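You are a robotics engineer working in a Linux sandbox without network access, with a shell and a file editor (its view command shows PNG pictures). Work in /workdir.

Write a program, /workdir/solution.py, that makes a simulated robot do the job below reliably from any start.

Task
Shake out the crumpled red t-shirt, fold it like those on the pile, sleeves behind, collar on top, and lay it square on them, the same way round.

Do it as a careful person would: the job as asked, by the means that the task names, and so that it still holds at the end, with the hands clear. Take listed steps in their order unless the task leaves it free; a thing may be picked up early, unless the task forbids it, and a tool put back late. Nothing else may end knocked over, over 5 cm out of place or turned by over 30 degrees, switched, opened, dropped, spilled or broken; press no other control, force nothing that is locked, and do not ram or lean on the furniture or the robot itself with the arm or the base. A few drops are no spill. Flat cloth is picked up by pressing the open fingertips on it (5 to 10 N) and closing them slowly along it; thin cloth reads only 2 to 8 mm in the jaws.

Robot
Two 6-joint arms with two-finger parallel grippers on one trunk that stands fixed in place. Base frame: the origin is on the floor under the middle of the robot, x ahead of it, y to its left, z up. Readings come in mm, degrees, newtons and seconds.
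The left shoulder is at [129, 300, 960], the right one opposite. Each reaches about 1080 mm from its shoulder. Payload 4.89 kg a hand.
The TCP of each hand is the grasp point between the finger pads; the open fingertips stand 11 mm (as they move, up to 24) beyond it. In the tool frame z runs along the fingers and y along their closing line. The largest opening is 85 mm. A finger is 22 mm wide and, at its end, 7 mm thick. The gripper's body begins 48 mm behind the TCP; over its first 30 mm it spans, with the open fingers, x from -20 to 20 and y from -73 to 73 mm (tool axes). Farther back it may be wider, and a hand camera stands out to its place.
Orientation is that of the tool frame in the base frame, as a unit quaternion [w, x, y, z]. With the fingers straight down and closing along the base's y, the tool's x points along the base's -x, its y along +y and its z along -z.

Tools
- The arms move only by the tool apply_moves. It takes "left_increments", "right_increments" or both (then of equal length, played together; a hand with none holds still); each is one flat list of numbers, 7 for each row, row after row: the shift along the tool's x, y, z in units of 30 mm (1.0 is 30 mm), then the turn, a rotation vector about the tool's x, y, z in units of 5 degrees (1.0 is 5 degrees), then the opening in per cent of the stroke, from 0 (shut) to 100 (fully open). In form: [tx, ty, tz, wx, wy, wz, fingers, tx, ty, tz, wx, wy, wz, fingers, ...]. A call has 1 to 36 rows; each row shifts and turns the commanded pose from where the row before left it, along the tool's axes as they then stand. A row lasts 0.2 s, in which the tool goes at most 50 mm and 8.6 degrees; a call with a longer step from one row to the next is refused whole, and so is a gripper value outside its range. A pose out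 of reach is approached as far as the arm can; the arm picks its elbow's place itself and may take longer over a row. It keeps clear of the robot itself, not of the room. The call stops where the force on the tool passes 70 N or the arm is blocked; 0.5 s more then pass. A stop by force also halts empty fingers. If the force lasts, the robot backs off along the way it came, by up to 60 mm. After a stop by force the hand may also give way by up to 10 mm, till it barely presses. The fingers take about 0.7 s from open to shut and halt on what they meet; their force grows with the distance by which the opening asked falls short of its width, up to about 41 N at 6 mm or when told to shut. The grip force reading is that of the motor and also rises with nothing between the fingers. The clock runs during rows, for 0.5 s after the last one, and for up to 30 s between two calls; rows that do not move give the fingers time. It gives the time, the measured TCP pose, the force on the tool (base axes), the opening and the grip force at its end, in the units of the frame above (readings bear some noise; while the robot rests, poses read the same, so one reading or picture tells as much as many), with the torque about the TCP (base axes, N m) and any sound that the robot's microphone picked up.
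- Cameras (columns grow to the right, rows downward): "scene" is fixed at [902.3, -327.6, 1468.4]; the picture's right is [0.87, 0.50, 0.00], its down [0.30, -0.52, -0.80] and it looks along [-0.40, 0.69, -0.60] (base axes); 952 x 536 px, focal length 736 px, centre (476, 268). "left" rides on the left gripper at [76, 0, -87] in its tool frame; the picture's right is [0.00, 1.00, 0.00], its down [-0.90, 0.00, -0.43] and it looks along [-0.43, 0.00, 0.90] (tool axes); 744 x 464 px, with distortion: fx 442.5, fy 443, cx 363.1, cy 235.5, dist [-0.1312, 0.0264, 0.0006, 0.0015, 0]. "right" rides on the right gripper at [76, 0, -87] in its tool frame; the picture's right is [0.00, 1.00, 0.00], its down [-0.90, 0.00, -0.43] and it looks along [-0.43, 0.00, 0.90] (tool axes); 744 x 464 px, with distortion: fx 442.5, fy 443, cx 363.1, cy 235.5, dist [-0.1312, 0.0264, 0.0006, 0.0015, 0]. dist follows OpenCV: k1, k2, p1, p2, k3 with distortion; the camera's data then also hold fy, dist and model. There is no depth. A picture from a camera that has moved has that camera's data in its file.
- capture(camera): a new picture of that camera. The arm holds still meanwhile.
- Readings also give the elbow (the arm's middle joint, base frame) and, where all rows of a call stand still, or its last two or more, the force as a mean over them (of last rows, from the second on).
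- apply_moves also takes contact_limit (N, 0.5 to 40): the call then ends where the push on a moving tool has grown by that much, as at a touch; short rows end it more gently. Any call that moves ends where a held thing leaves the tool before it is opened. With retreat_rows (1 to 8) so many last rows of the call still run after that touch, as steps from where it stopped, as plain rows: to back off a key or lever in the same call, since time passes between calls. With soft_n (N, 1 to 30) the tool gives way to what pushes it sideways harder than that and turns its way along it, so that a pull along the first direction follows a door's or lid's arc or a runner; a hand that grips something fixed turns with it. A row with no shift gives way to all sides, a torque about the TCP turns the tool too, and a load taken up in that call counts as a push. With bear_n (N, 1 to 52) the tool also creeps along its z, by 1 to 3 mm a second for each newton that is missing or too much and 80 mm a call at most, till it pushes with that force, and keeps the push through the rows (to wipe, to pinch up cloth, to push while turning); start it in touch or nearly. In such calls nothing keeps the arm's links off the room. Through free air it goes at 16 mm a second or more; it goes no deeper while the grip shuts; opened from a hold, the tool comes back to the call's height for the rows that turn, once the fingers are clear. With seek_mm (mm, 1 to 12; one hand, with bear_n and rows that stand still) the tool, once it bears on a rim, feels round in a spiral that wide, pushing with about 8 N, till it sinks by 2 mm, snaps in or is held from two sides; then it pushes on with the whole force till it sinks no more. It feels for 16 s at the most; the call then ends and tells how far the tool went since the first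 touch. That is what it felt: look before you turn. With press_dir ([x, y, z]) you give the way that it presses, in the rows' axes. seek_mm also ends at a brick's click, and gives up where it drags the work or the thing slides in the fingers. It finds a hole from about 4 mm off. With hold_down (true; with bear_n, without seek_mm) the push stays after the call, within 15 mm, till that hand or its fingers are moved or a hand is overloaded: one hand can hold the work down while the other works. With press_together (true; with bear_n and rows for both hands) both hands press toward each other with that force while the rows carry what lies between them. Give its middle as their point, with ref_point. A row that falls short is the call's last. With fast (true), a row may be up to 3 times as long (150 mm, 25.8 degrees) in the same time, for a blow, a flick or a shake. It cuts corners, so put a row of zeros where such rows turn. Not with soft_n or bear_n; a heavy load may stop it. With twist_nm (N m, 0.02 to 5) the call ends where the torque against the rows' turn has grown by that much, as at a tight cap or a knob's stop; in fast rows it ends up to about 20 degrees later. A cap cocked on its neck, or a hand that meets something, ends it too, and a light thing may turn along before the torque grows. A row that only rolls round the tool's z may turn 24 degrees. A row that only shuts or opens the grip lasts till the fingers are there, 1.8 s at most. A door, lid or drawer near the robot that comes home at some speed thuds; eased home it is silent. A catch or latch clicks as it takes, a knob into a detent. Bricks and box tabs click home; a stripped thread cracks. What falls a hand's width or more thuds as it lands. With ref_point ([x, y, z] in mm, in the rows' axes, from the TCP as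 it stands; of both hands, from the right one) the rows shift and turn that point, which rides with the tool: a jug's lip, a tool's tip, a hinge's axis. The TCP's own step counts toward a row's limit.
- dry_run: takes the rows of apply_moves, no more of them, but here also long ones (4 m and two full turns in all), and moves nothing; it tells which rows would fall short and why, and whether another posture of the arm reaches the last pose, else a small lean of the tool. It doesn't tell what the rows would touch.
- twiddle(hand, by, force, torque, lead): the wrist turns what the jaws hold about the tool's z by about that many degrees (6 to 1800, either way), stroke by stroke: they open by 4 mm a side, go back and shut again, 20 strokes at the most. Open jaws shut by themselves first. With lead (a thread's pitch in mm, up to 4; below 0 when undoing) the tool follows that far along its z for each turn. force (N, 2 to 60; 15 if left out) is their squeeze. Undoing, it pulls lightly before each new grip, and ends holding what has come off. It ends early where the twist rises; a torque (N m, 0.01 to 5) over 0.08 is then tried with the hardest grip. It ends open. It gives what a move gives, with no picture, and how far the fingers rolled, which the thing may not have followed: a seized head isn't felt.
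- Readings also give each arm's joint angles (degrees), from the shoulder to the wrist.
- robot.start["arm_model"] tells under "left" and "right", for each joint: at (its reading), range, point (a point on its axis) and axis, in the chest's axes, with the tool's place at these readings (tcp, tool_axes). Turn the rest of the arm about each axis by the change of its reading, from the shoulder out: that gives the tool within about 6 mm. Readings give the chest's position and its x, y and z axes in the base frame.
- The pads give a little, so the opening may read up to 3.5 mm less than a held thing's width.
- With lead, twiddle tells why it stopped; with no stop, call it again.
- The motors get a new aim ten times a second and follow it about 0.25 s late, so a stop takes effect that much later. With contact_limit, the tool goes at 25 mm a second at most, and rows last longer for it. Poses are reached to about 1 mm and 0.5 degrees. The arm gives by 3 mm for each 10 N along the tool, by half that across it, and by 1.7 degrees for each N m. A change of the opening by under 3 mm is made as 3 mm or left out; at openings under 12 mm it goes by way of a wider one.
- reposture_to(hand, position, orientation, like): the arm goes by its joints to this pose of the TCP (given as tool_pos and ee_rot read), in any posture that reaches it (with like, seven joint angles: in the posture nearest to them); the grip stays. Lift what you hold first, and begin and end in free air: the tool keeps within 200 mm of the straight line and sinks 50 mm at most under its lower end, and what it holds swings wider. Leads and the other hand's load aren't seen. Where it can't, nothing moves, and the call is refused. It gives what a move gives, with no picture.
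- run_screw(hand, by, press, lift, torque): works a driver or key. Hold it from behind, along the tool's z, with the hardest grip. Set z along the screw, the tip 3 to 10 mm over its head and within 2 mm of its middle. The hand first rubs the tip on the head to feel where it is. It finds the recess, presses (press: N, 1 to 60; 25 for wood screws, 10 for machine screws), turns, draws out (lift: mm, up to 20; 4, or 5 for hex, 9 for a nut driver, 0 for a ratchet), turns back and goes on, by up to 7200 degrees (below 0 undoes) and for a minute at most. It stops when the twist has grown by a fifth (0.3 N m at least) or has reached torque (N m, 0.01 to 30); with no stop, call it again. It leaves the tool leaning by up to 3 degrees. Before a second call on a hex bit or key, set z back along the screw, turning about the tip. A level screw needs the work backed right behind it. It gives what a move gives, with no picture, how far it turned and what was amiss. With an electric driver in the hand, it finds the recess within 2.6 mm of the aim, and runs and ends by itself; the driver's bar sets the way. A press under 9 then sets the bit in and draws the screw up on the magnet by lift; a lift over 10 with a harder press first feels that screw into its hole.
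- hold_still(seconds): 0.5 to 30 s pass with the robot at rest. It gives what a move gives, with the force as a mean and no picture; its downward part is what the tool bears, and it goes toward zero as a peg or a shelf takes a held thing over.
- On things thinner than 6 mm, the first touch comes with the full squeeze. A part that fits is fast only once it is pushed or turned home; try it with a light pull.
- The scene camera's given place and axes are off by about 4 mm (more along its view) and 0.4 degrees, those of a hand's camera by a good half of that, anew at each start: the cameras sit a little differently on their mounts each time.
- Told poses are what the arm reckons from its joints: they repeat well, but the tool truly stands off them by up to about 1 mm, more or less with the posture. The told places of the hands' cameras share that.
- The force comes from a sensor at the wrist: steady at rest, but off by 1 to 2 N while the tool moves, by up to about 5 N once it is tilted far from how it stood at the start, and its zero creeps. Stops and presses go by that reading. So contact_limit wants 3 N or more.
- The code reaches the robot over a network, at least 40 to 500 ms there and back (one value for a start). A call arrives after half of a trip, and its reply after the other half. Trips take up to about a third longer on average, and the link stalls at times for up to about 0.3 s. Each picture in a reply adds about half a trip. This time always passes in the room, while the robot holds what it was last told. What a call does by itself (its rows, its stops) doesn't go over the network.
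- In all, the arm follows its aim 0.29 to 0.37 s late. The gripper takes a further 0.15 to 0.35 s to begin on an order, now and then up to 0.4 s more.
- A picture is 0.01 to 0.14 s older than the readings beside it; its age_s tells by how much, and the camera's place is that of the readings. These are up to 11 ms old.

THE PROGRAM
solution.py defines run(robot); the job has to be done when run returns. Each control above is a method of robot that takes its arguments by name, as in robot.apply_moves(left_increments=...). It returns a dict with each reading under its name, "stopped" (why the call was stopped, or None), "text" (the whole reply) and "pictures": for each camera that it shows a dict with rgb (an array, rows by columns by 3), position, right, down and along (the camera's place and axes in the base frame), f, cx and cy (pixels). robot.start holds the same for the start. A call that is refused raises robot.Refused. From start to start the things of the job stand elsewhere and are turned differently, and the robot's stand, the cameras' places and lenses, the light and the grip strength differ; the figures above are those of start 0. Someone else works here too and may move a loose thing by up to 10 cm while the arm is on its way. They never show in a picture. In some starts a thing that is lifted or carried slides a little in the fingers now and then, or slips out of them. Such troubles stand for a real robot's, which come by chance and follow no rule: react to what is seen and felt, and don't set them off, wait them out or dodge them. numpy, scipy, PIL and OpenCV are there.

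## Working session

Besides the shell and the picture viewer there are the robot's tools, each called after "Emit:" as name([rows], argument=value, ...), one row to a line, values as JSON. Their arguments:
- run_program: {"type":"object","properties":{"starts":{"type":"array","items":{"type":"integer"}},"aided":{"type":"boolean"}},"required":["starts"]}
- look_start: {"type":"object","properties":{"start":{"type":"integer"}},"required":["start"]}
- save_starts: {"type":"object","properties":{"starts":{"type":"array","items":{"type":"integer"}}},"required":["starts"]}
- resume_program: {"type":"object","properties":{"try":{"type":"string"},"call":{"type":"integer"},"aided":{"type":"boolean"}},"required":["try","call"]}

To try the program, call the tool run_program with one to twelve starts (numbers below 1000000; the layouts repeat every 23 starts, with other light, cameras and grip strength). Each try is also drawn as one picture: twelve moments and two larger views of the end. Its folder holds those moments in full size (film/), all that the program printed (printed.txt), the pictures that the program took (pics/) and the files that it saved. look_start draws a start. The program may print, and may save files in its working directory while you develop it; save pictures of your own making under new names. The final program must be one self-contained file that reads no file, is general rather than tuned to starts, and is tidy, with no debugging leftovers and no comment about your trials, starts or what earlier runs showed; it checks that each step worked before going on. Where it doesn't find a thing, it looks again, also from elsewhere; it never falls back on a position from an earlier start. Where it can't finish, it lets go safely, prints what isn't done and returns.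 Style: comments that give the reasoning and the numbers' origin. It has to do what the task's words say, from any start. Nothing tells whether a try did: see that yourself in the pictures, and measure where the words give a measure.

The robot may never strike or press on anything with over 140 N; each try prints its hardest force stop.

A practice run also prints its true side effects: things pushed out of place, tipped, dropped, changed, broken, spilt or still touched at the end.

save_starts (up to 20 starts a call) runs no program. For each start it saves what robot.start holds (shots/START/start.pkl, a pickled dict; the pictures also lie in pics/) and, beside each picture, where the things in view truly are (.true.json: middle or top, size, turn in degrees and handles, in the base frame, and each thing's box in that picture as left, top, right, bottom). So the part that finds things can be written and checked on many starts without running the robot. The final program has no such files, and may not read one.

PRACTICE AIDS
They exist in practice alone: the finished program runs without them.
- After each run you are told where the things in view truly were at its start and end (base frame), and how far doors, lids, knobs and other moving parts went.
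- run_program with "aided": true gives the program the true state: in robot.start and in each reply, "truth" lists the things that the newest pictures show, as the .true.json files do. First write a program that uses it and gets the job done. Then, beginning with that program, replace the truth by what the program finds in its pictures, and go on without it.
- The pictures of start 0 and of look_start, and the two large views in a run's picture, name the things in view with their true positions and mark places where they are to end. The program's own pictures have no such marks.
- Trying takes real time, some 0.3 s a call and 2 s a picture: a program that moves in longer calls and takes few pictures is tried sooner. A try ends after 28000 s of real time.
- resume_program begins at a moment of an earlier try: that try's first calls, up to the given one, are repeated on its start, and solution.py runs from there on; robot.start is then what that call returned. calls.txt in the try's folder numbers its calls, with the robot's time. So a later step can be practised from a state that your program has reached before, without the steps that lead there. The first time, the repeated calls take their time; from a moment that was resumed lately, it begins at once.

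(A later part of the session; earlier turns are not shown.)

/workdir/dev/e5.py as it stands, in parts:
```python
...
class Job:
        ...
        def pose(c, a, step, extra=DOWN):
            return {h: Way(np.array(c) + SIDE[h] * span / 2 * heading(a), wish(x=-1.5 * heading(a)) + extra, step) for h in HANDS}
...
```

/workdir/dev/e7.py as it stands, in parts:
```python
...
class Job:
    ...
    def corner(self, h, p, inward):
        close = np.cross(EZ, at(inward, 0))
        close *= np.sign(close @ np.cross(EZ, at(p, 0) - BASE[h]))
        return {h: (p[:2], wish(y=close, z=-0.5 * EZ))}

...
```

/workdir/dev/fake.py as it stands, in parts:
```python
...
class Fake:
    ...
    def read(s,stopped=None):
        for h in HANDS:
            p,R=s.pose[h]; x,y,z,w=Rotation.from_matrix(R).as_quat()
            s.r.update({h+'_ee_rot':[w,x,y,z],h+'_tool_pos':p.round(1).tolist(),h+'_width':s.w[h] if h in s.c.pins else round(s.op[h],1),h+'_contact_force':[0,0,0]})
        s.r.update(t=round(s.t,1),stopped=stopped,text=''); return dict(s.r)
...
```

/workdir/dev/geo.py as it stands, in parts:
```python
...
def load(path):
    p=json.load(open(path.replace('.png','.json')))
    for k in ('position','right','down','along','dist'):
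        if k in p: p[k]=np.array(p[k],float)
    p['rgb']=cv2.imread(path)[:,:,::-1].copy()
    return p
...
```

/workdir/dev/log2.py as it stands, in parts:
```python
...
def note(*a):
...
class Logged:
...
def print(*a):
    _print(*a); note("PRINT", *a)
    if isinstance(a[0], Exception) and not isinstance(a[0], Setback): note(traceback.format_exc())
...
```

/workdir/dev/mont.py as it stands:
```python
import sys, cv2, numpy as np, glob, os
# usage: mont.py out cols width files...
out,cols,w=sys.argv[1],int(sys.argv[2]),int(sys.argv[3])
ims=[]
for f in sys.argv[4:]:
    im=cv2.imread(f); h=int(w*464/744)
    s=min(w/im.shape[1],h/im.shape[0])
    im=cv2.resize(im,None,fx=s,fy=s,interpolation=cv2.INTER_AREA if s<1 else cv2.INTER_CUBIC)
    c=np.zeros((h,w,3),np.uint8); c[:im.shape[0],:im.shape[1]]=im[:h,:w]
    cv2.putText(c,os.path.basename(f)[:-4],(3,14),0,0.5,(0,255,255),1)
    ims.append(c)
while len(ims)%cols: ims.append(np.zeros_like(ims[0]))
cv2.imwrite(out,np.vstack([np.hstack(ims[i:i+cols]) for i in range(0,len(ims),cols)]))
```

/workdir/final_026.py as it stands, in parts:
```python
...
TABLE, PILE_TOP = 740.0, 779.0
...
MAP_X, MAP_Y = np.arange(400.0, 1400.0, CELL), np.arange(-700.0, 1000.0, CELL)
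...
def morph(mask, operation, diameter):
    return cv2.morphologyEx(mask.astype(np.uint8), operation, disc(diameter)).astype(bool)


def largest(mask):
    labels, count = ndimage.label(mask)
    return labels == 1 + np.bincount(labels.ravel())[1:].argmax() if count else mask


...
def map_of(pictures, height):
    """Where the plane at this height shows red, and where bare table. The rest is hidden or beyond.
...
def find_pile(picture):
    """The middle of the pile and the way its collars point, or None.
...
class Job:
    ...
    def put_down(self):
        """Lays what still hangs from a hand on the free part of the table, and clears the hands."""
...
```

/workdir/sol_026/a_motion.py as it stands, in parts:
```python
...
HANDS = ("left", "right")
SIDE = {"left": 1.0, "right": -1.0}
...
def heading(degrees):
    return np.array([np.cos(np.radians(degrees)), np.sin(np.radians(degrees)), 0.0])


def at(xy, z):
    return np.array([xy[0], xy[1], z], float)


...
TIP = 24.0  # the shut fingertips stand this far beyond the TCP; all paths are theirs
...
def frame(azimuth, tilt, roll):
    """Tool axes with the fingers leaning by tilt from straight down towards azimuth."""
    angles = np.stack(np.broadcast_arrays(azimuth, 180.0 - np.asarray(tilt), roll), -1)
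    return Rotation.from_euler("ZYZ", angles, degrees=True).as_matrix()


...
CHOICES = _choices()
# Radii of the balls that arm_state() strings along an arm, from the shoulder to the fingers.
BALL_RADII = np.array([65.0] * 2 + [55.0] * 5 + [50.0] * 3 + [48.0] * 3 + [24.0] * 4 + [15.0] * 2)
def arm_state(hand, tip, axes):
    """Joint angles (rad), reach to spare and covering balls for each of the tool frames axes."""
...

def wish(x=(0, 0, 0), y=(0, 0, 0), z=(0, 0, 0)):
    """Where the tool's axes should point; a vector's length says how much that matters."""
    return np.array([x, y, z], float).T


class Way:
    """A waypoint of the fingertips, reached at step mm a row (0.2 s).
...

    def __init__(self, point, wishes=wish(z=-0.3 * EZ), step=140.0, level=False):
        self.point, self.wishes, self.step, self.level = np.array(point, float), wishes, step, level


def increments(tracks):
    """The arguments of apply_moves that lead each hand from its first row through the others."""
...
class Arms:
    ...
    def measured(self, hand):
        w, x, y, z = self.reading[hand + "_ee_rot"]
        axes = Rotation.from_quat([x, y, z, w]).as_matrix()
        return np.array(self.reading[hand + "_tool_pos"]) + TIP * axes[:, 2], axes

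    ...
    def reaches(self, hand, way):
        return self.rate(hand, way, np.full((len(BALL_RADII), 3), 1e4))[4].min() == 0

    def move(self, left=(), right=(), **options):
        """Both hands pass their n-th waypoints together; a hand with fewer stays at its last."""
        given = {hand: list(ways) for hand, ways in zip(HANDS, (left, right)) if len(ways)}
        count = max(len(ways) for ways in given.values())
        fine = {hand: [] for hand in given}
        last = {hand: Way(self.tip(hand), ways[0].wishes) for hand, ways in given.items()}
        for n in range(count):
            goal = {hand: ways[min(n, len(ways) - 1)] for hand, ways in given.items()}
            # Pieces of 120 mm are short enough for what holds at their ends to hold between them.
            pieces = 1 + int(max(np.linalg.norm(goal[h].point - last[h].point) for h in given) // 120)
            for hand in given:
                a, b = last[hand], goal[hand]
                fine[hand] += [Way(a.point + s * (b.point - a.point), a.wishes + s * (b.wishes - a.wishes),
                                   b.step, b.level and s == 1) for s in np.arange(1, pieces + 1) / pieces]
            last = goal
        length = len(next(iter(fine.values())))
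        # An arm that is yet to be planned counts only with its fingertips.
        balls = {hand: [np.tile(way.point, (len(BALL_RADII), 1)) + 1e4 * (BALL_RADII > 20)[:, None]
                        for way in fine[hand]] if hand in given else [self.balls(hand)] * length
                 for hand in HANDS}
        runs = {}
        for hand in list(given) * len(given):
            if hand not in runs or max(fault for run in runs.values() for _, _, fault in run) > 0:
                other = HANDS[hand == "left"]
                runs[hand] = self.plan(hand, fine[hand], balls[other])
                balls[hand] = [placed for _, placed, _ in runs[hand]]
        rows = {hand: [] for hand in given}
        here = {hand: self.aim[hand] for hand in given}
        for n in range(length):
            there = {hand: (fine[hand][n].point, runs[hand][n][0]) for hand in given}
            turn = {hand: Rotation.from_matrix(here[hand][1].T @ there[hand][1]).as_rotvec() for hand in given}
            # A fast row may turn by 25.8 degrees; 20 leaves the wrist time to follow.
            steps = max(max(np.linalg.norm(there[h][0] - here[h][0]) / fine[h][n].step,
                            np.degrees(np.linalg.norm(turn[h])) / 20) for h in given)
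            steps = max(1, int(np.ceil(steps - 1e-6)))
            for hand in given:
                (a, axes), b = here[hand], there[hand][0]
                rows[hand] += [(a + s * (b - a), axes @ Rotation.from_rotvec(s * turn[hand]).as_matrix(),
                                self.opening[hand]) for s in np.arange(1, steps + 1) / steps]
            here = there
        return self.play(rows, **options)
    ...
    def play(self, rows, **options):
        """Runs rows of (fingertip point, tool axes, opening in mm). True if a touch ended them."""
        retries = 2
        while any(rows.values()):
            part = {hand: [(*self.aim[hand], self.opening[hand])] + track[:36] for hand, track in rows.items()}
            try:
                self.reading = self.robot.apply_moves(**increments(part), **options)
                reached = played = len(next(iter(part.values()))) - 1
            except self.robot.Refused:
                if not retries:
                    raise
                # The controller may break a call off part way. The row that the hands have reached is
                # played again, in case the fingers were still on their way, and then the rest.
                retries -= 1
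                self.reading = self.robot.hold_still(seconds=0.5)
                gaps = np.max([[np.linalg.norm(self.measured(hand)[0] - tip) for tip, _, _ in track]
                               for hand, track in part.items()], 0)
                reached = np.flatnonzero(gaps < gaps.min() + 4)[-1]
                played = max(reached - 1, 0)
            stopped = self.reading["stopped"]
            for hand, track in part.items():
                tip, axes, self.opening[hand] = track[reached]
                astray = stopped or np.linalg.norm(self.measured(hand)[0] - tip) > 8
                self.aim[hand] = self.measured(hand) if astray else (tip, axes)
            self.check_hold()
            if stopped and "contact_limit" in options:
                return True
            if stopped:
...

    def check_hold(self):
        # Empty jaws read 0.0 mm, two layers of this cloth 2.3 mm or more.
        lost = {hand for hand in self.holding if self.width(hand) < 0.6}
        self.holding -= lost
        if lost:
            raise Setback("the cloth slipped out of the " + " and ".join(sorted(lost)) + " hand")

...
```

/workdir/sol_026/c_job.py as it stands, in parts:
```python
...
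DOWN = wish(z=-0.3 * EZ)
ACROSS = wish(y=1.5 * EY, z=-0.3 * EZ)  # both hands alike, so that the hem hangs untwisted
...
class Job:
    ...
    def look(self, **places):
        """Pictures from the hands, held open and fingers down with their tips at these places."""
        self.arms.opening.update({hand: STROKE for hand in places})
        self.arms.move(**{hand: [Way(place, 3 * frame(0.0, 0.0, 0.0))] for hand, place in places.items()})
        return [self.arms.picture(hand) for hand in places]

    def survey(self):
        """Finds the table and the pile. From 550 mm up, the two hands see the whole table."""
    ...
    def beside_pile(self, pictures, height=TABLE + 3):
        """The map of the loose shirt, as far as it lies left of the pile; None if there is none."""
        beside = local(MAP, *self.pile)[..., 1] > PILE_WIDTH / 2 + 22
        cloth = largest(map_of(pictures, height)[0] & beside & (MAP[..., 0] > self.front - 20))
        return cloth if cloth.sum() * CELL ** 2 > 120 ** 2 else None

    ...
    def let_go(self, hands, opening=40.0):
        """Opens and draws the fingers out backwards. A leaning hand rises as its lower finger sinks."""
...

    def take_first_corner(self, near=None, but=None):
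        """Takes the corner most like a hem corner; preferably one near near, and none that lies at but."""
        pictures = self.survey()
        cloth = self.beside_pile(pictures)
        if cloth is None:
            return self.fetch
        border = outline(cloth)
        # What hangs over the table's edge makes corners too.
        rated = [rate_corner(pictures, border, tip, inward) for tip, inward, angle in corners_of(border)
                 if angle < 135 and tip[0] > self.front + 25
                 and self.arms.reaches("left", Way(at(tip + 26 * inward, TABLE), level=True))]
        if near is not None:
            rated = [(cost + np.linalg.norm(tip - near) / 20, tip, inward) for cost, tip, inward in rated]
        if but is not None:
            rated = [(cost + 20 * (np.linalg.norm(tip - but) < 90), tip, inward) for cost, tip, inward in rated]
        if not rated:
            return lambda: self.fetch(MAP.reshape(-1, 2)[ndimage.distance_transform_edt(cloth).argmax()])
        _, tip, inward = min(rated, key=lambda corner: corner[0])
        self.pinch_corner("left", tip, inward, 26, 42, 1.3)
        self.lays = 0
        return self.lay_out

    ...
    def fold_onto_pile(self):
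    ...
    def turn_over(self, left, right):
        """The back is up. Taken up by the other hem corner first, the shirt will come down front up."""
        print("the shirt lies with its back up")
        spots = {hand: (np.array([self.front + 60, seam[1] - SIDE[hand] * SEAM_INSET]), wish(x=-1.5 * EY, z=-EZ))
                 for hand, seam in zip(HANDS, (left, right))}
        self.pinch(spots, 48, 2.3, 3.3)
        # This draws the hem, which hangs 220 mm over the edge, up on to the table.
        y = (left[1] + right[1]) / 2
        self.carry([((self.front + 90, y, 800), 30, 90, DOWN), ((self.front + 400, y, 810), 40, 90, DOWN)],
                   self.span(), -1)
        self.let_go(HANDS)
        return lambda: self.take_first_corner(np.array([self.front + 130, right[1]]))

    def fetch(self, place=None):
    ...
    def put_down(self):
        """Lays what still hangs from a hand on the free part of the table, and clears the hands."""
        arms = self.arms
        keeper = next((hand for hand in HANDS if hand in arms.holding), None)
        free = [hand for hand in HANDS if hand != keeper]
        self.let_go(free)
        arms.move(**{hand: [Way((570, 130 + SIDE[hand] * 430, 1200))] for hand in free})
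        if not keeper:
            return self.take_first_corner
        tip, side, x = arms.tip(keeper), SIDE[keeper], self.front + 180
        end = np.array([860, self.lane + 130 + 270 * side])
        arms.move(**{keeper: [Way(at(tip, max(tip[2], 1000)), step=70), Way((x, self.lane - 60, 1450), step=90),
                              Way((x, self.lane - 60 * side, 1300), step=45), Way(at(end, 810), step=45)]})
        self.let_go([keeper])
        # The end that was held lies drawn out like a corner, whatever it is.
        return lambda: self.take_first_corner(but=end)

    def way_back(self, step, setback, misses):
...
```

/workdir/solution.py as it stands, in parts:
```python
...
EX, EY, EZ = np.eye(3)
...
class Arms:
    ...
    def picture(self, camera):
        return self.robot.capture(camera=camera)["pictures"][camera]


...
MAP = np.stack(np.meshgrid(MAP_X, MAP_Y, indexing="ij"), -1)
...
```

```bash
cd /workdir && cat > dev/t_air.py <<'E'
import sys, glob; sys.path.insert(0,'dev')
import numpy as np
exec(open('sol/a_motion.py').read()+open('sol/b_vision.py').read()+open('sol/c_job.py').read())
class R:
    Refused=RuntimeError
    def __init__(s):
        s.pose={'left':(np.array([565,555,1036.]),frame(0.,0.,0.)),'right':(np.array([554,-78,1046.]),frame(0.,0.,0.))}
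        s.start=s.reading(); s.log=[]
    def reading(s):
        r={'stopped':None,'t':0}
        for h,(p,A) in s.pose.items():
            x,y,z,w=Rotation.from_matrix(A).as_quat(); r[h+'_tool_pos']=p; r[h+'_ee_rot']=[w,x,y,z]; r[h+'_width']=85.
        return r
    def apply_moves(s,**k):
        out={}
        for h in HANDS:
            if h+'_increments' not in k: continue
            p,A=s.pose[h]; o=[]
            for row in np.reshape(k[h+'_increments'],(-1,7)):
                p=p+A@row[:3]*30; A=A@Rotation.from_rotvec(row[3:6]*5,degrees=True).as_matrix()
                j,sp,_=arm_state(h,p+TIP*A[:,2],A[None]); o.append((sp[0],*(p+TIP*A[:,2]),*np.degrees(j[0])))
            s.pose[h]=(p,A); out[h]=np.array(o)
        s.log.append(out); return s.reading()
def air(pile,neck,fold,front=590.,wall=760.):
    r=R(); j=Job(r); j.front,j.back,j.wall=front,front+650,wall; j.pile=pile; j.arms.clearance=j.clearance
    j.arms.picture=lambda c:None
    j.look(left=(650,160,1260),right=(630,-270,1270))
    j.measure_packet=lambda:(neck,fold)
    def pinch(spots,*a):
        j.arms.opening.update({h:0. for h in spots})
        j.arms.move(**{h:[Way(at(p,820),w),Way(at(p,756),2*w,40,level=True)] for h,(p,w) in spots.items()})
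    j.pinch=pinch; j.fold_onto_pile(); return r.log
if __name__=='__main__':
    np.set_printoptions(suppress=True,linewidth=200)
    log=air((np.array([845.25511336,-284.82116407]),np.array([0.99999708,-0.00241219])),np.array([747.29904192,-45.43861791]),np.array([761.31790417,284.96885371]))
    for c in log: print({h:(len(o),int(o[:,0].min())) for h,o in c.items()})
    print(log[3]['left'].round().astype(int)); print(log[5]['left'].round().astype(int))
E
python3 dev/t_air.py; grep -h "fit_line\|wall" out/f5/log.txt | head -2; grep -n "wall\|back" dev/fake.py | head
```

```text
{'left': (4, 41), 'right': (4, 71)}
{'left': (9, 52), 'right': (9, 11)}
{'left': (4, 44), 'right': (4, 18)}
{'left': (18, -6), 'right': (18, 18)}
{'left': (8, 18), 'right': (8, 11)}
{'left': (16, 20), 'right': (16, 24)}
{'left': (12, 25), 'right': (12, 19)}
{'left': (5, 168), 'right': (5, 12)}
[[  48  903  246  932   -4   54   40    4   -3   87]
 [  48  903  246  985   -5   50   40    8   -6   82]
 [  54  903  246 1037   -5   46   42   13   -7   83]
 [  56  903  246 1090   -5   42   43   18   -8   83]
 [  52  903  246 1143   -6   40   41   23  -10   83]
 [  46  903  246 1195   -6   39   39   28  -12   83]
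 [  37  903  246 1247   -7   38   35   32  -14   84]
 [  27  903  246 1300   -8   38   29   37  -16   84]
 [  35  879  203 1303  -11   35   34   37  -16   77]
 [  42  856  160 1305  -14   33   37   37  -16   70]
 [  25  832  117 1308  -16   36   29   32  -10   54]
 [  17  808   73 1311  -17   37   24   30   -3   39]
 [   0  797   52 1312  -15   48    0   25    6   29]
 [  -7  785   30 1314  -14   48    0   22   16   19]
 [  -2  773    8 1315  -12   48    0   20   26   10]
 [  13  761  -13 1316  -11   39   21   19   36   -1]
 [  11  738  -56 1319  -12   41   19   13   48   -5]
 [  19  714 -100 1322  -13   41   25    7   60   -8]]
[[  26  714 -100 1309  -13   40   29    7   60   -8]
 [  34  714 -100 1297  -13   38   33    7   60   -8]
 [  34  714 -113 1269  -14   40   33    8   56   -9]
 [  34  715 -127 1241  -16   41   33    8   53  -10]
 [  32  715 -140 1212  -18   43   32    8   49  -11]
 [  39  715 -154 1184  -19   44   36    9   49  -11]
 [  44  715 -168 1156  -19   45   38    9   49  -12]
 [  49  715 -181 1128  -20   46   40    9   49  -12]
 [  35  715 -213 1114  -22   51   34   10   49  -20]
 [  21  715 -244 1100  -24   56   26   10   49  -29]
 [  29  714 -276 1087  -27   56   31   19   47  -33]
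 [  33  714 -308 1073  -29   57   33   28   43  -37]
 [  34  713 -324 1084  -30   57   33   33   43  -44]
 [  33  713 -340 1094  -31   58   33   39   42  -50]
 [  31  713 -357 1105  -32   59   32   44   41  -56]
 [  28  713 -373 1116  -33   60   30   50   39  -62]]
     fit_line ([876,-424] [100,-1] 1.4)
     fit_line ([643,-97] [100,0] 0.0)
10:HALF=np.array(json.load(open(ROOT+'/dev/half.json')),float)   # (across, up) from hem middle round to the back of the neck
108:            n,d=mid; l=np.array([-d[1],d[0]]); back=672-v; back=np.where(back>355,710-back,back)
109:            c.X=np.c_[n-np.outer(back,d)+np.outer(u,l),z+3*(672-v<355)]
149:        for k,v in dict(reach=sl[0]<-1,roll=abs(j[5])>175,sing=abs(j[4])>72,wall=(b[:,1]+r).max()>s.ty[1],arms=gap<10,low=(b[:-2,2]-r[:-2]-s.ground(b[:-2])).min()<-2,tip=p[2]+24*R[2,2]<s.ground((p+24*R[:,2])[None])[0]-7).items():
```

```bash
cd /workdir && d=runs/026_start66/pics; A=""; for f in 048_right 065_right 072_left 096_right 098_right 114_right 121_left 143_right 145_right 160_right 167_left 188_right 203_right 222_left 228_left 246_right 260_right; do A="$A $d/$f.png:520:1180:-420:620"; done; python3 dev/o.py out/a.png 2.7 4 $A; python3 dev/mont.py out/b.png 4 380 $d/076_left.png $d/124_left.png $d/170_left.png $d/231_left.png
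```

```text
(no output)
```

View /workdir/out/a.png

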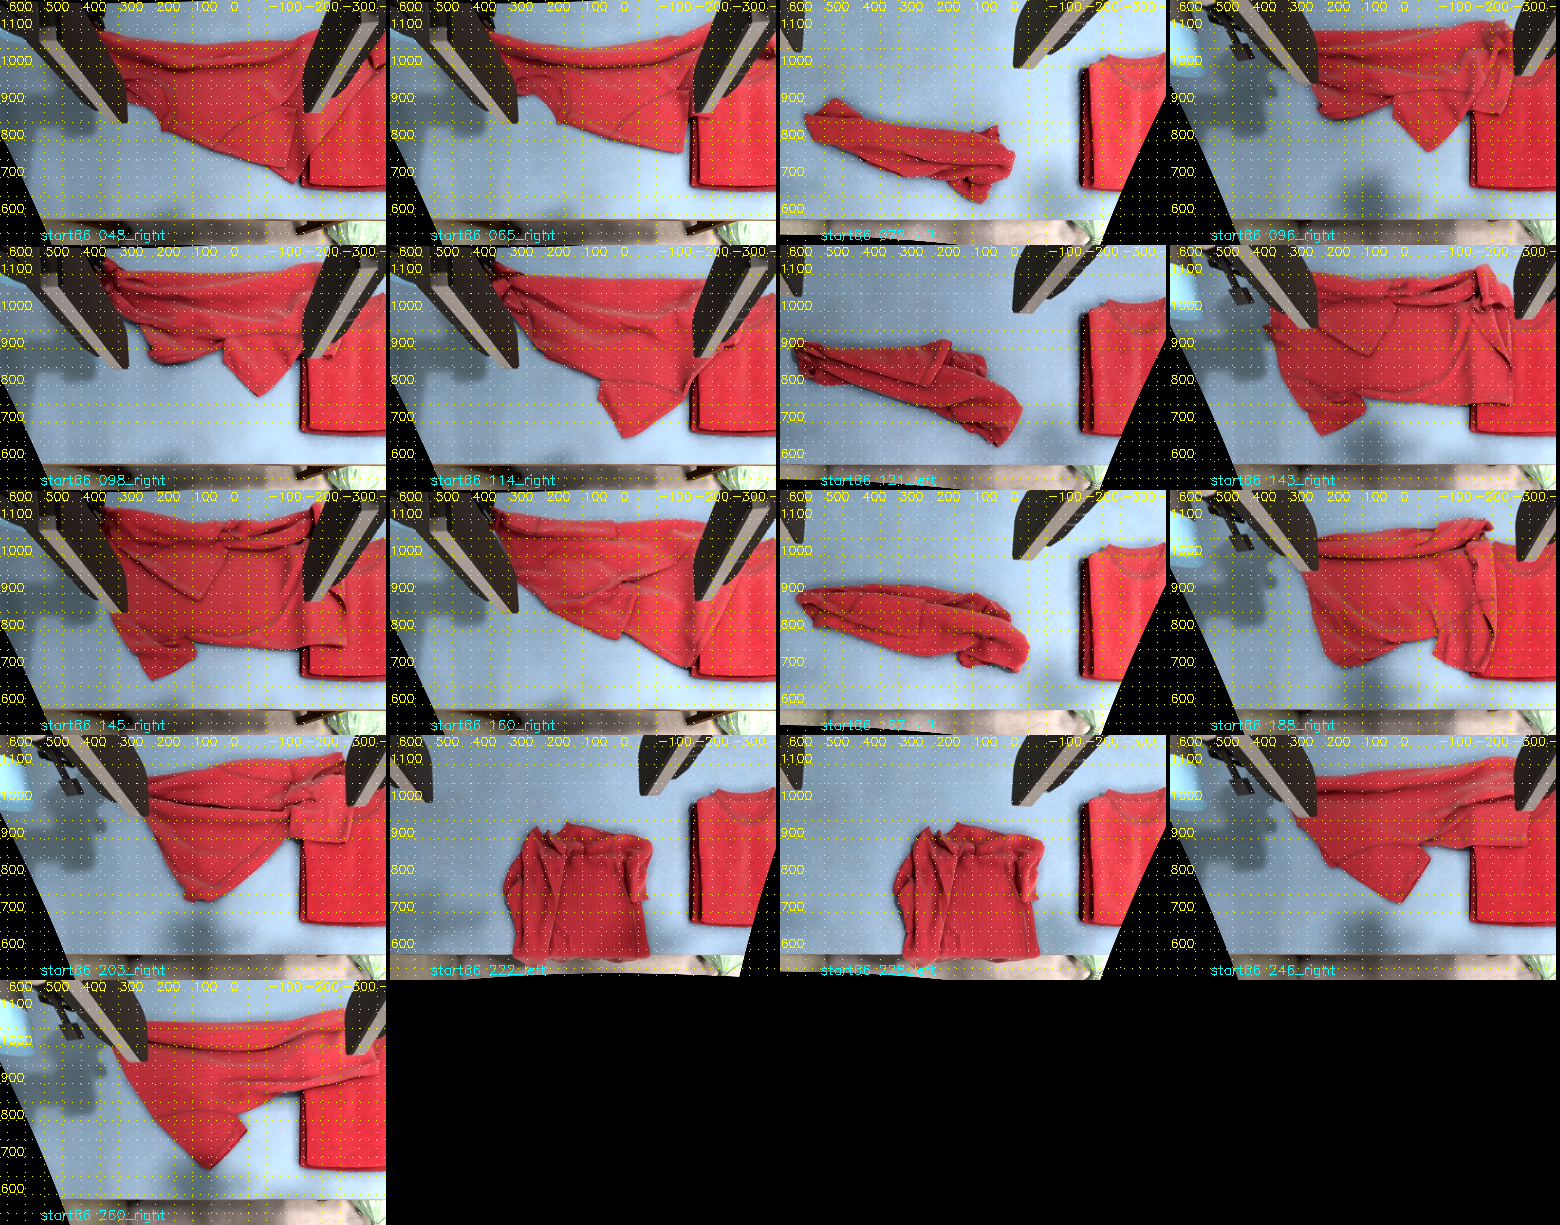

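View /workdir/out/b.png

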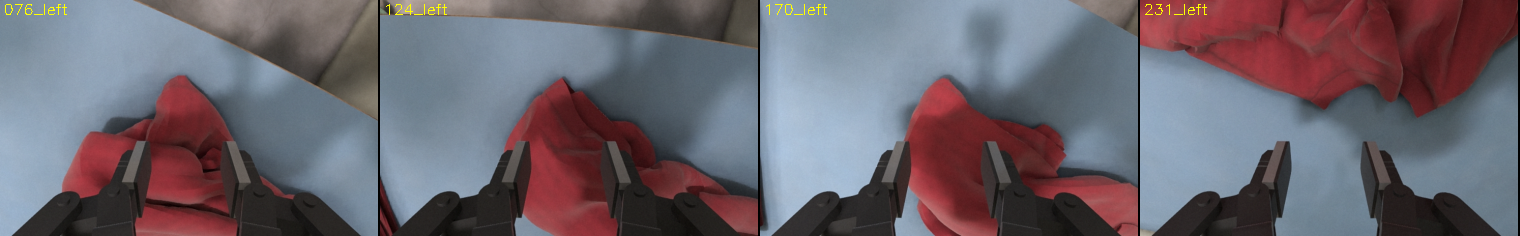

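```bash
cd /workdir && python3 - <<'E'
def edit(p, pairs):
    s=open(p).read()
    for a,b in pairs:
        assert s.count(a)==1,(p,a,s.count(a))
        s=s.replace(a,b)
    open(p,'w').write(s)
edit('sol/a_motion.py',[
('''# Radii of the balls that''','''# Slight turns of the tool, smallest first.
LEANS = Rotation.from_rotvec([angle * heading(azimuth) for angle in range(6) for azimuth in range(0, 360, 30)],
                             degrees=True).as_matrix()
# Radii of the balls that'''),
('''def wish(x=''','''def within_reach(hand, tip, axes):
    """These tool axes, leaning by as little as leaves the arm 6 mm of reach to spare."""
    leaning = axes @ LEANS
    return leaning[np.minimum(arm_state(hand, tip, leaning)[1], 6.0).argmax()]


def wish(x='''),
('step=140.0, level','step=135.0, level'),
('''            # Pieces of 120 mm are short enough for what holds at their ends to hold between them.
''','''            # Pieces of 120 mm are short enough for the clearance at their ends to hold between them.
'''),
('''            # A fast row may turn by 25.8 degrees; 20 leaves the wrist time to follow.
''','''            # A fast row may turn by 25.8 degrees; 20 leaves room for a lean.
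'''),
('''            for hand in given:
                (a, axes), b = here[hand], there[hand][0]
                rows[hand] += [(a + s * (b - a), axes @ Rotation.from_rotvec(s * turn[hand]).as_matrix(),
                                self.opening[hand]) for s in np.arange(1, steps + 1) / steps]
            here = there
''','''            for hand in given:
                (a, start), b = here[hand], there[hand][0]
                for s in np.arange(1, steps + 1) / steps:
                    tip, axes = a + s * (b - a), start @ Rotation.from_rotvec(s * turn[hand]).as_matrix()
                    # While the tool turns, the wrist swings out farther than it stands at either end.
                    axes = axes if fine[hand][n].level else within_reach(hand, tip, axes)
                    rows[hand].append((tip, axes, self.opening[hand]))
            here = there
'''),
('''            try:
                self.reading = self.robot.apply_moves(**increments(part), **options)
                reached = played = len(next(iter(part.values()))) - 1
            except self.robot.Refused:
''','''            try:
                self.reading = self.robot.apply_moves(**increments(part), **options)
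                # A row that falls short ends the call early. The rest goes on from there.
                reached = played = max(self.row_reached(part, 12), 1)
            except self.robot.Refused:
'''),
('''                gaps = np.max([[np.linalg.norm(self.measured(hand)[0] - tip) for tip, _, _ in track]
                               for hand, track in part.items()], 0)
                reached = np.flatnonzero(gaps < gaps.min() + 4)[-1]
                played = max(reached - 1, 0)
''','''                reached = self.row_reached(part, 4)
                played = max(reached - 1, 0)
'''),
('''    def check_hold(self):''','''    def row_reached(self, tracks, slack):
        """The last row that lies at most slack mm farther from the hands than the nearest one."""
        gaps = np.max([[np.linalg.norm(self.measured(hand)[0] - tip) for tip, _, _ in track]
                       for hand, track in tracks.items()], 0)
        return np.flatnonzero(gaps < gaps.min() + slack)[-1]

    def check_hold(self):'''),
])
edit('sol/c_job.py',[
('''    def take_first_corner(self, near=None, but=None):
        """Takes the corner most like a hem corner; preferably one near near, and none that lies at but."""
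''','''    def take_first_corner(self, bias=lambda tip: 0.0):
        """Takes the corner most like a hem corner. bias adds to its cost what is known from its place."""
'''),
('''        if near is not None:
            rated = [(cost + np.linalg.norm(tip - near) / 20, tip, inward) for cost, tip, inward in rated]
        if but is not None:
            rated = [(cost + 20 * (np.linalg.norm(tip - but) < 90), tip, inward) for cost, tip, inward in rated]
''',''),
('key=lambda corner: corner[0])','key=lambda corner: corner[0] + bias(corner[1]))'),
('''        return lambda: self.take_first_corner(np.array([self.front + 130, right[1]]))
''','''        return lambda: self.take_first_corner(lambda tip: np.linalg.norm(tip - [self.front + 130, right[1]]) / 20)
'''),
('''        """Lays what still hangs from a hand on the free part of the table, and clears the hands."""
''','''        """Lays what still hangs from a hand on the free part of the table, and clears the hands.

        The lowest tip of a hanging shirt is a corner of the hem or of a sleeve, and hung by a sleeve
        it has a hem corner lowest. So that tip is taken next: the second time it is on the hem."""
'''),
('''        tip, side, x = arms.tip(keeper), SIDE[keeper], self.front + 180
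        end = np.array([860, self.lane + 130 + 270 * side])
        arms.move(**{keeper: [Way(at(tip, max(tip[2], 1000)), step=70), Way((x, self.lane - 60, 1450), step=90),
                              Way((x, self.lane - 60 * side, 1300), step=45), Way(at(end, 810), step=45)]})
        self.let_go([keeper])
        # The end that was held lies drawn out like a corner, whatever it is.
        return lambda: self.take_first_corner(but=end)
''','''        # The shirt hangs 820 mm at most. Its tip trails out uncovered while the hand goes sideways
        # faster than it sinks; where the arm can go no farther, the rest is let down in a heap.
        start, way = np.array([self.front + 130, max(self.pile[0][1] + 230, -30)]), heading(70)[:2]
        top = next((z for z in range(1570, 1300, -30) if arms.reaches(keeper, Way(at(start, z)))), 1300)
        run = next((run for run in range(600, 300, -50) if arms.reaches(keeper, Way(at(start + run * way, 830)))), 300)
        tip, end = arms.tip(keeper), start + run * way
        arms.move(**{keeper: [Way(at(tip, max(tip[2], 1000)), step=70), Way(at(start, top), step=90)]})
        arms.move(**{keeper: [Way(at(end, top - run / 1.2), step=40), Way(at(end, 830), step=50)]})
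        self.let_go([keeper])
        return lambda: self.take_first_corner(lambda corner: -np.linalg.norm(corner - end) / 8)
'''),
])
E
awk 'length>120 {print FILENAME": "FNR}' sol/*.py; python3 dev/t_air.py | head -8; sed -n '/    def play/,/    def check_hold/p' sol/a_motion.py; sed -n 135,200p dev/fake.py
```

```text
{'left': (4, 41), 'right': (4, 71)}
{'left': (9, 52), 'right': (9, 11)}
{'left': (4, 44), 'right': (4, 18)}
{'left': (18, 6), 'right': (18, 18)}
{'left': (8, 18), 'right': (8, 11)}
{'left': (16, 20), 'right': (16, 24)}
{'left': (12, 25), 'right': (12, 19)}
{'left': (5, 168), 'right': (5, 12)}
    def play(self, rows, **options):
        """Runs rows of (fingertip point, tool axes, opening in mm). True if a touch ended them."""
        retries = 2
        while any(rows.values()):
            part = {hand: [(*self.aim[hand], self.opening[hand])] + track[:36] for hand, track in rows.items()}
            try:
                self.reading = self.robot.apply_moves(**increments(part), **options)
                # A row that falls short ends the call early. The rest goes on from there.
                reached = played = max(self.row_reached(part, 12), 1)
            except self.robot.Refused:
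                if not retries:
                    raise
                # The controller may break a call off part way. The row that the hands have reached is
                # played again, in case the fingers were still on their way, and then the rest.
                retries -= 1
                self.reading = self.robot.hold_still(seconds=0.5)
                reached = self.row_reached(part, 4)
                played = max(reached - 1, 0)
            stopped = self.reading["stopped"]
            for hand, track in part.items():
                tip, axes, self.opening[hand] = track[reached]
                astray = stopped or np.linalg.norm(self.measured(hand)[0] - tip) > 8
                self.aim[hand] = self.measured(hand) if astray else (tip, axes)
            self.check_hold()
            if stopped and "contact_limit" in options:
                return True
            if stopped:
                raise Setback(f"a move was stopped ({stopped})")
            rows = {hand: track[played:] for hand, track in rows.items()}
        return False

    def row_reached(self, tracks, slack):
        """The last row that lies at most slack mm farther from the hands than the nearest one."""
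        gaps = np.max([[np.linalg.norm(self.measured(hand)[0] - tip) for tip, _, _ in track]
                       for hand, track in tracks.items()], 0)
        return np.flatnonzero(gaps < gaps.min() + slack)[-1]

    def check_hold(self):
            o=s.top.get(h,85); s.top[h]=0; l=(c.X-p)@R
            onsurf=p[2]+24*R[2,2]<s.ground((p+24*R[:,2])[None])[0]+12
            m=(abs(l[:,0])<(18 if onsurf else 16))&(abs(l[:,1])<max(o/2,16))&(l[:,2]>-45)&(l[:,2]<(45 if onsurf else 30))
            ix=np.flatnonzero(m)
            if not onsurf and len(ix): ix=ix[np.linalg.norm(c.U[ix]-c.U[ix[c.U[ix,0].argmin()]],axis=1)<70]
            if len(ix):
                loc=l[ix].copy(); loc[:,2]=np.minimum(loc[:,2],24)-(np.maximum(o/2-abs(loc[:,1]),0) if onsurf else 0); loc[:,1]=0
                c.pins[h]=(ix,loc); c.factor(); s.frozen=False
                from scipy.cluster.hierarchy import fclusterdata
                s.w[h]=(4 if onsurf else 2.5)*(fclusterdata(c.U[ix],60,'distance').max() if len(ix)>1 else 1)
    def check(s,h):
        p,R=s.pose[h]; j,sl,b=M['arm_state'](h,p+24*R[:,2],R[None]); j=np.degrees(j[0]); b=b[0]; r=M['BALL_RADII']
        o=HANDS[h=='left']; p2,R2=s.pose[o]; b2=M['arm_state'](o,p2+24*R2[:,2],R2[None])[2][0]
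        gap=(np.linalg.norm(b[:,None]-b2,axis=-1)-r[:,None]-r).min()
        for k,v in dict(reach=sl[0]<-1,roll=abs(j[5])>175,sing=abs(j[4])>72,wall=(b[:,1]+r).max()>s.ty[1],arms=gap<10,low=(b[:-2,2]-r[:-2]-s.ground(b[:-2])).min()<-2,tip=p[2]+24*R[2,2]<s.ground((p+24*R[:,2])[None])[0]-7).items():
            if v and (s.n,h,k) not in s.warn: s.warn.add((s.n,h,k)); sys.stderr.write(f'  WARN call {s.n} {h} {k} {(p+24*R[:,2]).round()} j={j.round()} slack={sl[0]:.0f} gap={gap:.0f}\n')
    def read(s,stopped=None):
        for h in HANDS:
            p,R=s.pose[h]; x,y,z,w=Rotation.from_matrix(R).as_quat()
            s.r.update({h+'_ee_rot':[w,x,y,z],h+'_tool_pos':p.round(1).tolist(),h+'_width':s.w[h] if h in s.c.pins else round(s.op[h],1),h+'_contact_force':[0,0,0]})
        s.r.update(t=round(s.t,1),stopped=stopped,text=''); return dict(s.r)
    def apply_moves(s,fast=False,contact_limit=None,bear_n=None,press_dir=None,**k):
        s.n+=1; rows={h:np.reshape(k[h+'_increments'],(-1,7)) for h in HANDS if h+'_increments' in k}
        n=len(next(iter(rows.values()))); assert all(len(r)==n for r in rows.values()) and 1<=n<=36
        for r in rows.values():
            if (np.linalg.norm(r[:,:3],axis=1)*30>(150 if fast else 50)).any() or (np.linalg.norm(r[:,3:6],axis=1)*5>(25.8 if fast else 8.6)).any() or (r[:,6]<0).any() or (r[:,6]>100).any(): raise s.Refused('row too long')
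        stop=None; cut=s.rng.integers(0,n+n//2+1) if s.brk and s.rng.random()<s.brk else None
        for j in range(n if cut is None else min(n,cut)):
            new={}
            for h,r in rows.items():
                p,R=s.pose[h]; new[h]=(p+R@r[j,:3]*30,R@Rotation.from_rotvec(r[j,3:6]*5,degrees=True).as_matrix())
            s.sim(new,0.2)
            for h,r in rows.items(): s.jaws(h,r[j,6]*.85); s.check(h)
            for h in list(s.c.pins):
                if s.slip and s.pose[h][0][2]>850 and s.rng.random()<s.slip: del s.c.pins[h]; s.c.factor(); s.sleep=False; stop='slipped'; sys.stderr.write(f'  SLIP {h} call {s.n}\n')
            if contact_limit:
                for h in rows:
                    p,R=s.pose[h]; tp=p+24*R[:,2]
                    if tp[2]-11*abs(R[2,0])<s.ground(tp[None])[0]+1.5: stop='touch'
                if len(s.c.pins)==2 and len(rows)==2:
                    (a,la),(b,lb)=s.c.pins['left'],s.c.pins['right']
                    if (np.linalg.norm(s.c.X[a][:,None]-s.c.X[b],axis=-1)-np.linalg.norm(s.c.U[a][:,None]-s.c.U[b],axis=-1)).max()>4: stop='touch'
            if stop: break
        s.sim({},0.8); s.snap()
        if cut is not None: sys.stderr.write(f'  BREAK call {s.n} {cut}/{n}\n'); raise s.Refused('broken off')
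        return s.read(stop)
    def hold_still(s,seconds): s.n+=1; s.sim({},seconds+.3); return s.read()
    def snap(s):
        al=np.array([-.55,.25,-.5]); al/=np.linalg.norm(al); ri=np.cross(al,[0,0,1.]); ri/=np.linalg.norm(ri)
        p=dict(position=np.array([780,100,1050])-al*1900,along=al,right=ri,down=np.cross(al,ri),f=560,cx=230,cy=190)
        im=np.full((380,460,3),200,np.uint8)
        cv2.fillConvexPoly(im,geo.project(p,[[590,s.ty[0],740],[1290,s.ty[0],740],[1290,s.ty[1],740],[590,s.ty[1],740]]).astype(np.int32),(110,150,190))
        s.draw(im,p,True); cv2.putText(im,f'{s.n} t={s.t:.0f}',(3,14),0,.5,(0,0,0),1); geo.save(f'{s.out}/v{s.n:03d}.png',im)
    def draw(s,im,p,arms,skip=None):
        def poly(P,col):
            uv=geo.project(p,P)
            if (uv>-5000).all() and (abs(uv)<5000).all(): cv2.fillPoly(im,[(uv*16).astype(np.int32)],col,cv2.LINE_AA,4)
        top=[(-178,143)]+[(y-HALF[:,1].max()+174,x) for x,y in HALF if x<=143 and y>300]
        top=top[:1]+[(np.interp(143,HALF[::-1][:5,0],HALF[::-1][:5,1])-HALF[:,1].max()+174,143)]+top[1:]; top+=[(a,-b) for a,b in top[::-1]]
        for z in (742,760,779): poly([[s.pile[0]-5+a,s.pile[1]+b,z] for a,b in top],(190,55,65) if z==779 else (150,40,50))
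        X=s.c.X; T=s.c.T; nr=np.cross(X[T[:,1]]-X[T[:,0]],X[T[:,2]]-X[T[:,0]]); nr/=np.linalg.norm(nr,axis=1)[:,None]+1e-9
        cen=X[T].mean(1); items=[]; uv=geo.project(p,X); uc=s.c.U[T].mean(1)
        dist=np.linalg.norm(cen-p['position'],axis=1)-np.where(cen[:,2]<800,uc[:,1]*.03,0); sh=.7+.3*abs(nr[:,2])
        front=((p['position']-cen)*nr).sum(1)>0; neck=np.hypot(uc[:,0],uc[:,1]-HALF[:,1].max())<85
        for k in range(len(T)):
            if (abs(uv[T[k]])<4000).all(): items.append((dist[k],0,(uv[T[k]]*16).astype(np.int32),tuple(float(v)*sh[k]*(.7 if front[k] and neck[k] else 1) for v in (195,55,68))))
```

```bash
cd /workdir && tail -22 dev/fake.py | cut -c1-220; cat > dev/t_put.py <<'E'
exec(open('dev/t_air.py').read().split("if __name__")[0])
np.set_printoptions(suppress=True,linewidth=200)
for py,front,wall in ((-133,590,850),(-233,590,750),(-333,590,650),(-283,640,700)):
  for keeper,tip in (('left',(1020,py+630,810)),('right',(457,py+200,775)),('right',(950,py,1300))):
    r=R(); j=Job(r); j.front,j.back,j.wall=front,front+650,wall; j.pile=(np.array([front+255.,py]),np.array([1.,0])); j.arms.clearance=j.clearance; j.lane=max(py+400,130)
    j.arms.move(**{keeper:[Way(tip)]}); j.arms.holding={keeper}; r.log.clear(); j.put_down()
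    print(py,keeper,[(len(c[keeper]),int(c[keeper][:,0].min()),c[keeper][-1,1:4].round().astype(int).tolist(),int(abs(c[keeper][:,8]).max()),int(abs(c[keeper][:,9]).max())) for c in r.log if keeper in c])
E
python3 - <<'E'
import sys,glob; sys.path.insert(0,'dev')
import geo
exec(open('final_026.py').read())
for s in (76,48,66,97,52,59):
    d=f'runs/026_start{s}/pics/'; pictures=[geo.load(d+'002_left.png'),geo.load(d+'003_right.png')]
    red,bare=map_of(pictures,TABLE); top=largest(morph(red|bare,cv2.MORPH_OPEN,60))
    rows,columns=np.flatnonzero(top.sum(1)>150),np.flatnonzero(top.sum(0)>100)
    print(s,MAP_X[rows[0]],MAP_X[rows[-1]],MAP_Y[columns[-1]],find_pile(pictures[1])[0].round())
E
python3 dev/t_put.py
```

```text
        nz=np.cross(c.X[T[:,1]]-c.X[T[:,0]],c.X[T[:,2]]-c.X[T[:,0]])[:,2].sum()
        if height>G['PILE_TOP']: return 2.5,near
        l=G['local'](n[:2],near,up)
        return (2.5,n[:2]) if (nz<0 or height>G['TABLE']+5) and abs(l[0])<45 and abs(l[1])<90 else (1.0,near)
    G['find_neckline']=neckline
    def after(name,fn):
        old=getattr(J,name)
        def wrapped(self,*a):
            r=old(self,*a); fn(self,r); return r
        setattr(J,name,wrapped)
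    if idealise:
        after('lay_out',lambda j,r:f.ideal(1,0))
        old=J.see_spread_shirt
        def see(self,**k): f.ideal(6,self.lane); return old(self,**k)
        J.see_spread_shirt=see
        after('fold_in_half',lambda j,r:f.ideal(5,(j.packet+[0,0],np.array([0,-1.]))) if r==j.fold_onto_pile else 0)
if __name__=='__main__':
    opts=dict(a.split('=') for a in sys.argv[1:] if '=' in a); opts={k:eval(v) for k,v in opts.items()}
    src=open(ROOT+'/solution.py').read(); idealise=opts.pop('ideal',True); limit=opts.pop('limit',200)
    for i in [a for a in sys.argv[1:] if '=' not in a]:
        t=time.time(); out=f'{ROOT}/out/f{i}'; f=Fake(int(i),out,aided=False,**opts); os.chdir(out); G={}; exec(compile(src,'solution.py','exec'),G); patch(G,f,idealise); G['TIME_LIMIT']=limit; G['run'](f)
        X=f.c.X; print(f'start {i}: t={f.t:.0f} real={time.time()-t:.0f} x {np.percentile(X[:,0]-f.pile[0],[0,100]).round()} y {np.percentile(X[:,1]-f.pile[1],[0,100]).round()} neck {(X[f.corner[4]]-f.pile).round()}',flu
76 590.0 1292.0 884.0 [ 844. -137.]
48 590.0 1296.0 786.0 [ 843. -237.]
66 590.0 1296.0 690.0 [ 845. -328.]
97 640.0 1346.0 736.0 [ 895. -285.]
52 588.0 1296.0 734.0 [ 846. -284.]
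59 590.0 1300.0 838.0 [ 845. -183.]
-133 left [(18, 27, [720, 97, 1570], 13, 25), (27, 24, [925, 661, 830], 12, 25), (5, 59, [915, 658, 910], 1, 24)]
-133 right [(16, 29, [720, 97, 1570], 8, 25), (22, -50, [823, 379, 830], 11, 15), (5, 0, [788, 339, 883], 11, 10)]
-133 right [(9, 19, [720, 97, 1570], 13, 27), (22, -50, [823, 379, 830], 12, 30), (5, 0, [787, 339, 887], 10, 25)]
-233 left [(18, 35, [720, -3, 1570], 13, 24), (27, 19, [925, 561, 830], 12, 25), (5, 78, [916, 557, 911], 1, 23)]
-233 right [(16, 35, [720, -3, 1570], 7, 24), (24, -13, [840, 326, 830], 10, 18), (5, 25, [802, 290, 884], 8, 10)]
-233 right [(9, 19, [720, -3, 1570], 7, 20), (24, -13, [840, 326, 830], 10, 18), (5, 25, [802, 290, 884], 8, 10)]
-333 left [(18, 21, [720, -30, 1570], 7, 27), (27, 33, [925, 534, 830], 19, 26), (5, 132, [907, 510, 911], 20, 22)]
-333 right [(16, 44, [720, -30, 1570], 6, 21), (24, 4, [840, 299, 830], 11, 18), (5, 34, [806, 268, 893], 7, 9)]
-333 right [(9, 22, [720, -30, 1570], 14, 24), (24, 4, [840, 299, 830], 13, 29), (5, 34, [806, 268, 896], 7, 24)]
-283 left [(18, 22, [770, -30, 1570], 13, 23), (27, 27, [975, 534, 830], 12, 24), (5, 72, [959, 521, 911], 8, 22)]
-283 right [(16, 24, [770, -30, 1570], 12, 25), (24, -31, [890, 299, 830], 12, 29), (5, 6, [850, 265, 889], 8, 25)]
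-283 right [(9, 18, [770, -30, 1570], 12, 25), (24, -31, [890, 299, 830], 12, 29), (5, 6, [850, 265, 889], 8, 25)]
```

```bash
cd /workdir && python3 - <<'E'
p='sol/c_job.py'
s=open(p).read()
a=s.index("        start, way = np.array([self.front + 130")
b=s.index("        self.let_go([keeper])\n        return lambda")
s=s[:a]+'''        start, slope = np.array([self.front + 130, max(self.pile[0][1] + 230, -30), TABLE + 830]), heading(70) - EZ / 1.2
        ends = (start + run * slope for run in range(600, 0, -50))
        end = next((end for end in ends if all(arms.reaches(keeper, Way(at(end, z))) for z in (end[2], 830))), start)
        tip = arms.tip(keeper)
        arms.move(**{keeper: [Way(at(tip, max(tip[2], 1000)), step=70), Way(start, step=90)]})
        arms.move(**{keeper: [Way(end, step=40), Way(at(end, 830), step=50)]})
'''+s[b:]
s=s.replace("np.linalg.norm(corner - end) / 8","np.linalg.norm(corner - end[:2]) / 8")
s=s.replace('''        start, slope = np.array([self.front + 130, max(self.pile[0][1] + 230, -30), TABLE + 830]), heading(70) - EZ / 1.2
        ends = (start + run * slope for run in range(600, 0, -50))
''','''        start = np.array([self.front + 130, max(self.pile[0][1] + 230, -30), TABLE + 830])
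        ends = (start + run * (heading(70) - EZ / 1.2) for run in range(600, 0, -50))
''')
open(p,'w').write(s)
E
awk 'length>120 {print FILENAME": "FNR}' sol/*.py; python3 dev/t_put.py
cat > dev/recover.py <<'E'


# ---- development: begin from a wrong grip and stop once both hem corners are held
def truth(self, tag):
    r = self.arms.robot.last
    for thing in r.get("truth") or []:
        if thing["name"] == "red t-shirt":
            note("TRUTH", tag, *[np.array(c) for c in thing["own_corners"]], "neck", np.array(thing["neck"]), "L", self.arms.tip("left"))
            return thing
_capture = Logged.capture
def capture(s, **k):
    s.last = _capture(s, **k)
    return s.last
Logged.capture = capture
_pc = Job.pinch_corner
def pinch_corner(self, hand, tip, *a):
    thing = truth(self, "pinch %s %s" % (hand, tip.round()))
    if thing and hand == "left" and min(np.linalg.norm(np.array(c[:2]) - tip) for c in thing["own_corners"][:2]) > 90:
        self.wrong = True
    elif hand == "left":
        self.wrong = False
    return _pc(self, hand, tip, *a)
Job.pinch_corner = pinch_corner
_lay = Job.lay_out
def lay_out(self):
    if self.wrong:
        note("WRONG CORNER: lay-out skipped")
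        return self.put_down
    return _lay(self)
Job.lay_out = lay_out
Job.shake_out = lambda self: (note("BOTH CORNERS"), self.arms.move(**{h: [Way(self.arms.tip(h) + 120 * EZ, step=70), Way((760, self.lane + SIDE[h] * 180, 1470), ACROSS, 90)] for h in HANDS}), self.arms.picture("scene"), truth(self, "end"), None)[-1]
_first = Job.take_first_corner
def take_first_corner(self, *a):
    if self.front is not None:
        return _first(self, *a)
    cloth = self.beside_pile(self.survey())
    middle = MAP[cloth].mean(0)
    place = middle + 55 * heading(137.5 * round(middle[0] + middle[1]))[:2]
    self.pinch({"left": (place, DOWN)}, 60, 2.0, 3.3, TABLE + 60)
    return self.put_down
Job.take_first_corner = take_first_corner
TIME_LIMIT = 170
E
dev/mk.sh log; dev/ff.sh "6 7" 2>&1 | cut -c1-200; cat dev/recover.py >> solution.py; python3 -m py_compile solution.py
```

```text
-133 left [(18, 27, [720, 97, 1570], 13, 25), (27, 24, [925, 661, 830], 12, 25), (5, 59, [915, 658, 910], 1, 24)]
-133 right [(16, 29, [720, 97, 1570], 8, 25), (24, 5, [788, 285, 830], 10, 16), (5, 61, [761, 258, 899], 6, 7)]
-133 right [(9, 19, [720, 97, 1570], 13, 27), (24, 5, [788, 285, 830], 12, 30), (5, 61, [761, 258, 902], 6, 22)]
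-233 left [(18, 35, [720, -3, 1570], 13, 24), (27, 19, [925, 561, 830], 12, 25), (5, 78, [916, 557, 911], 1, 23)]
-233 right [(16, 35, [720, -3, 1570], 7, 24), (22, 12, [823, 279, 830], 10, 18), (5, 40, [794, 253, 899], 5, 8)]
-233 right [(9, 19, [720, -3, 1570], 7, 20), (22, 12, [823, 279, 830], 10, 18), (5, 40, [794, 253, 899], 5, 8)]
-333 left [(18, 21, [720, -30, 1570], 7, 27), (27, 33, [925, 534, 830], 19, 26), (5, 132, [907, 510, 911], 20, 22)]
-333 right [(16, 44, [720, -30, 1570], 6, 21), (24, 4, [840, 299, 830], 11, 18), (5, 34, [806, 268, 893], 7, 9)]
-333 right [(9, 22, [720, -30, 1570], 14, 24), (24, 4, [840, 299, 830], 13, 29), (5, 34, [806, 268, 896], 7, 24)]
-283 left [(18, 22, [770, -30, 1570], 13, 23), (27, 27, [975, 534, 830], 12, 24), (5, 72, [959, 521, 911], 8, 22)]
-283 right [(16, 24, [770, -30, 1570], 12, 25), (24, 16, [856, 205, 830], 12, 28), (5, 33, [832, 186, 907], 4, 22)]
-283 right [(9, 18, [770, -30, 1570], 12, 25), (24, 16, [856, 205, 830], 12, 28), (5, 33, [832, 186, 907], 4, 22)]
== 6
Not done: the folded shirt lies 40 mm off the pile.
start 6: t=124 real=44 x [-166.  169.] y [-199.  164.] neck [165.  24.  12.]
== 7
  WARN call 59 right reach [ 959.   60. 1322.] j=[10. 68.  0. 76. 45. 65.] slack=-4 gap=115
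The shirt lies folded on the pile.
start 7: t=121 real=43 x [-182.  173.] y [-161.  165.] neck [169.  28.  12.]
```

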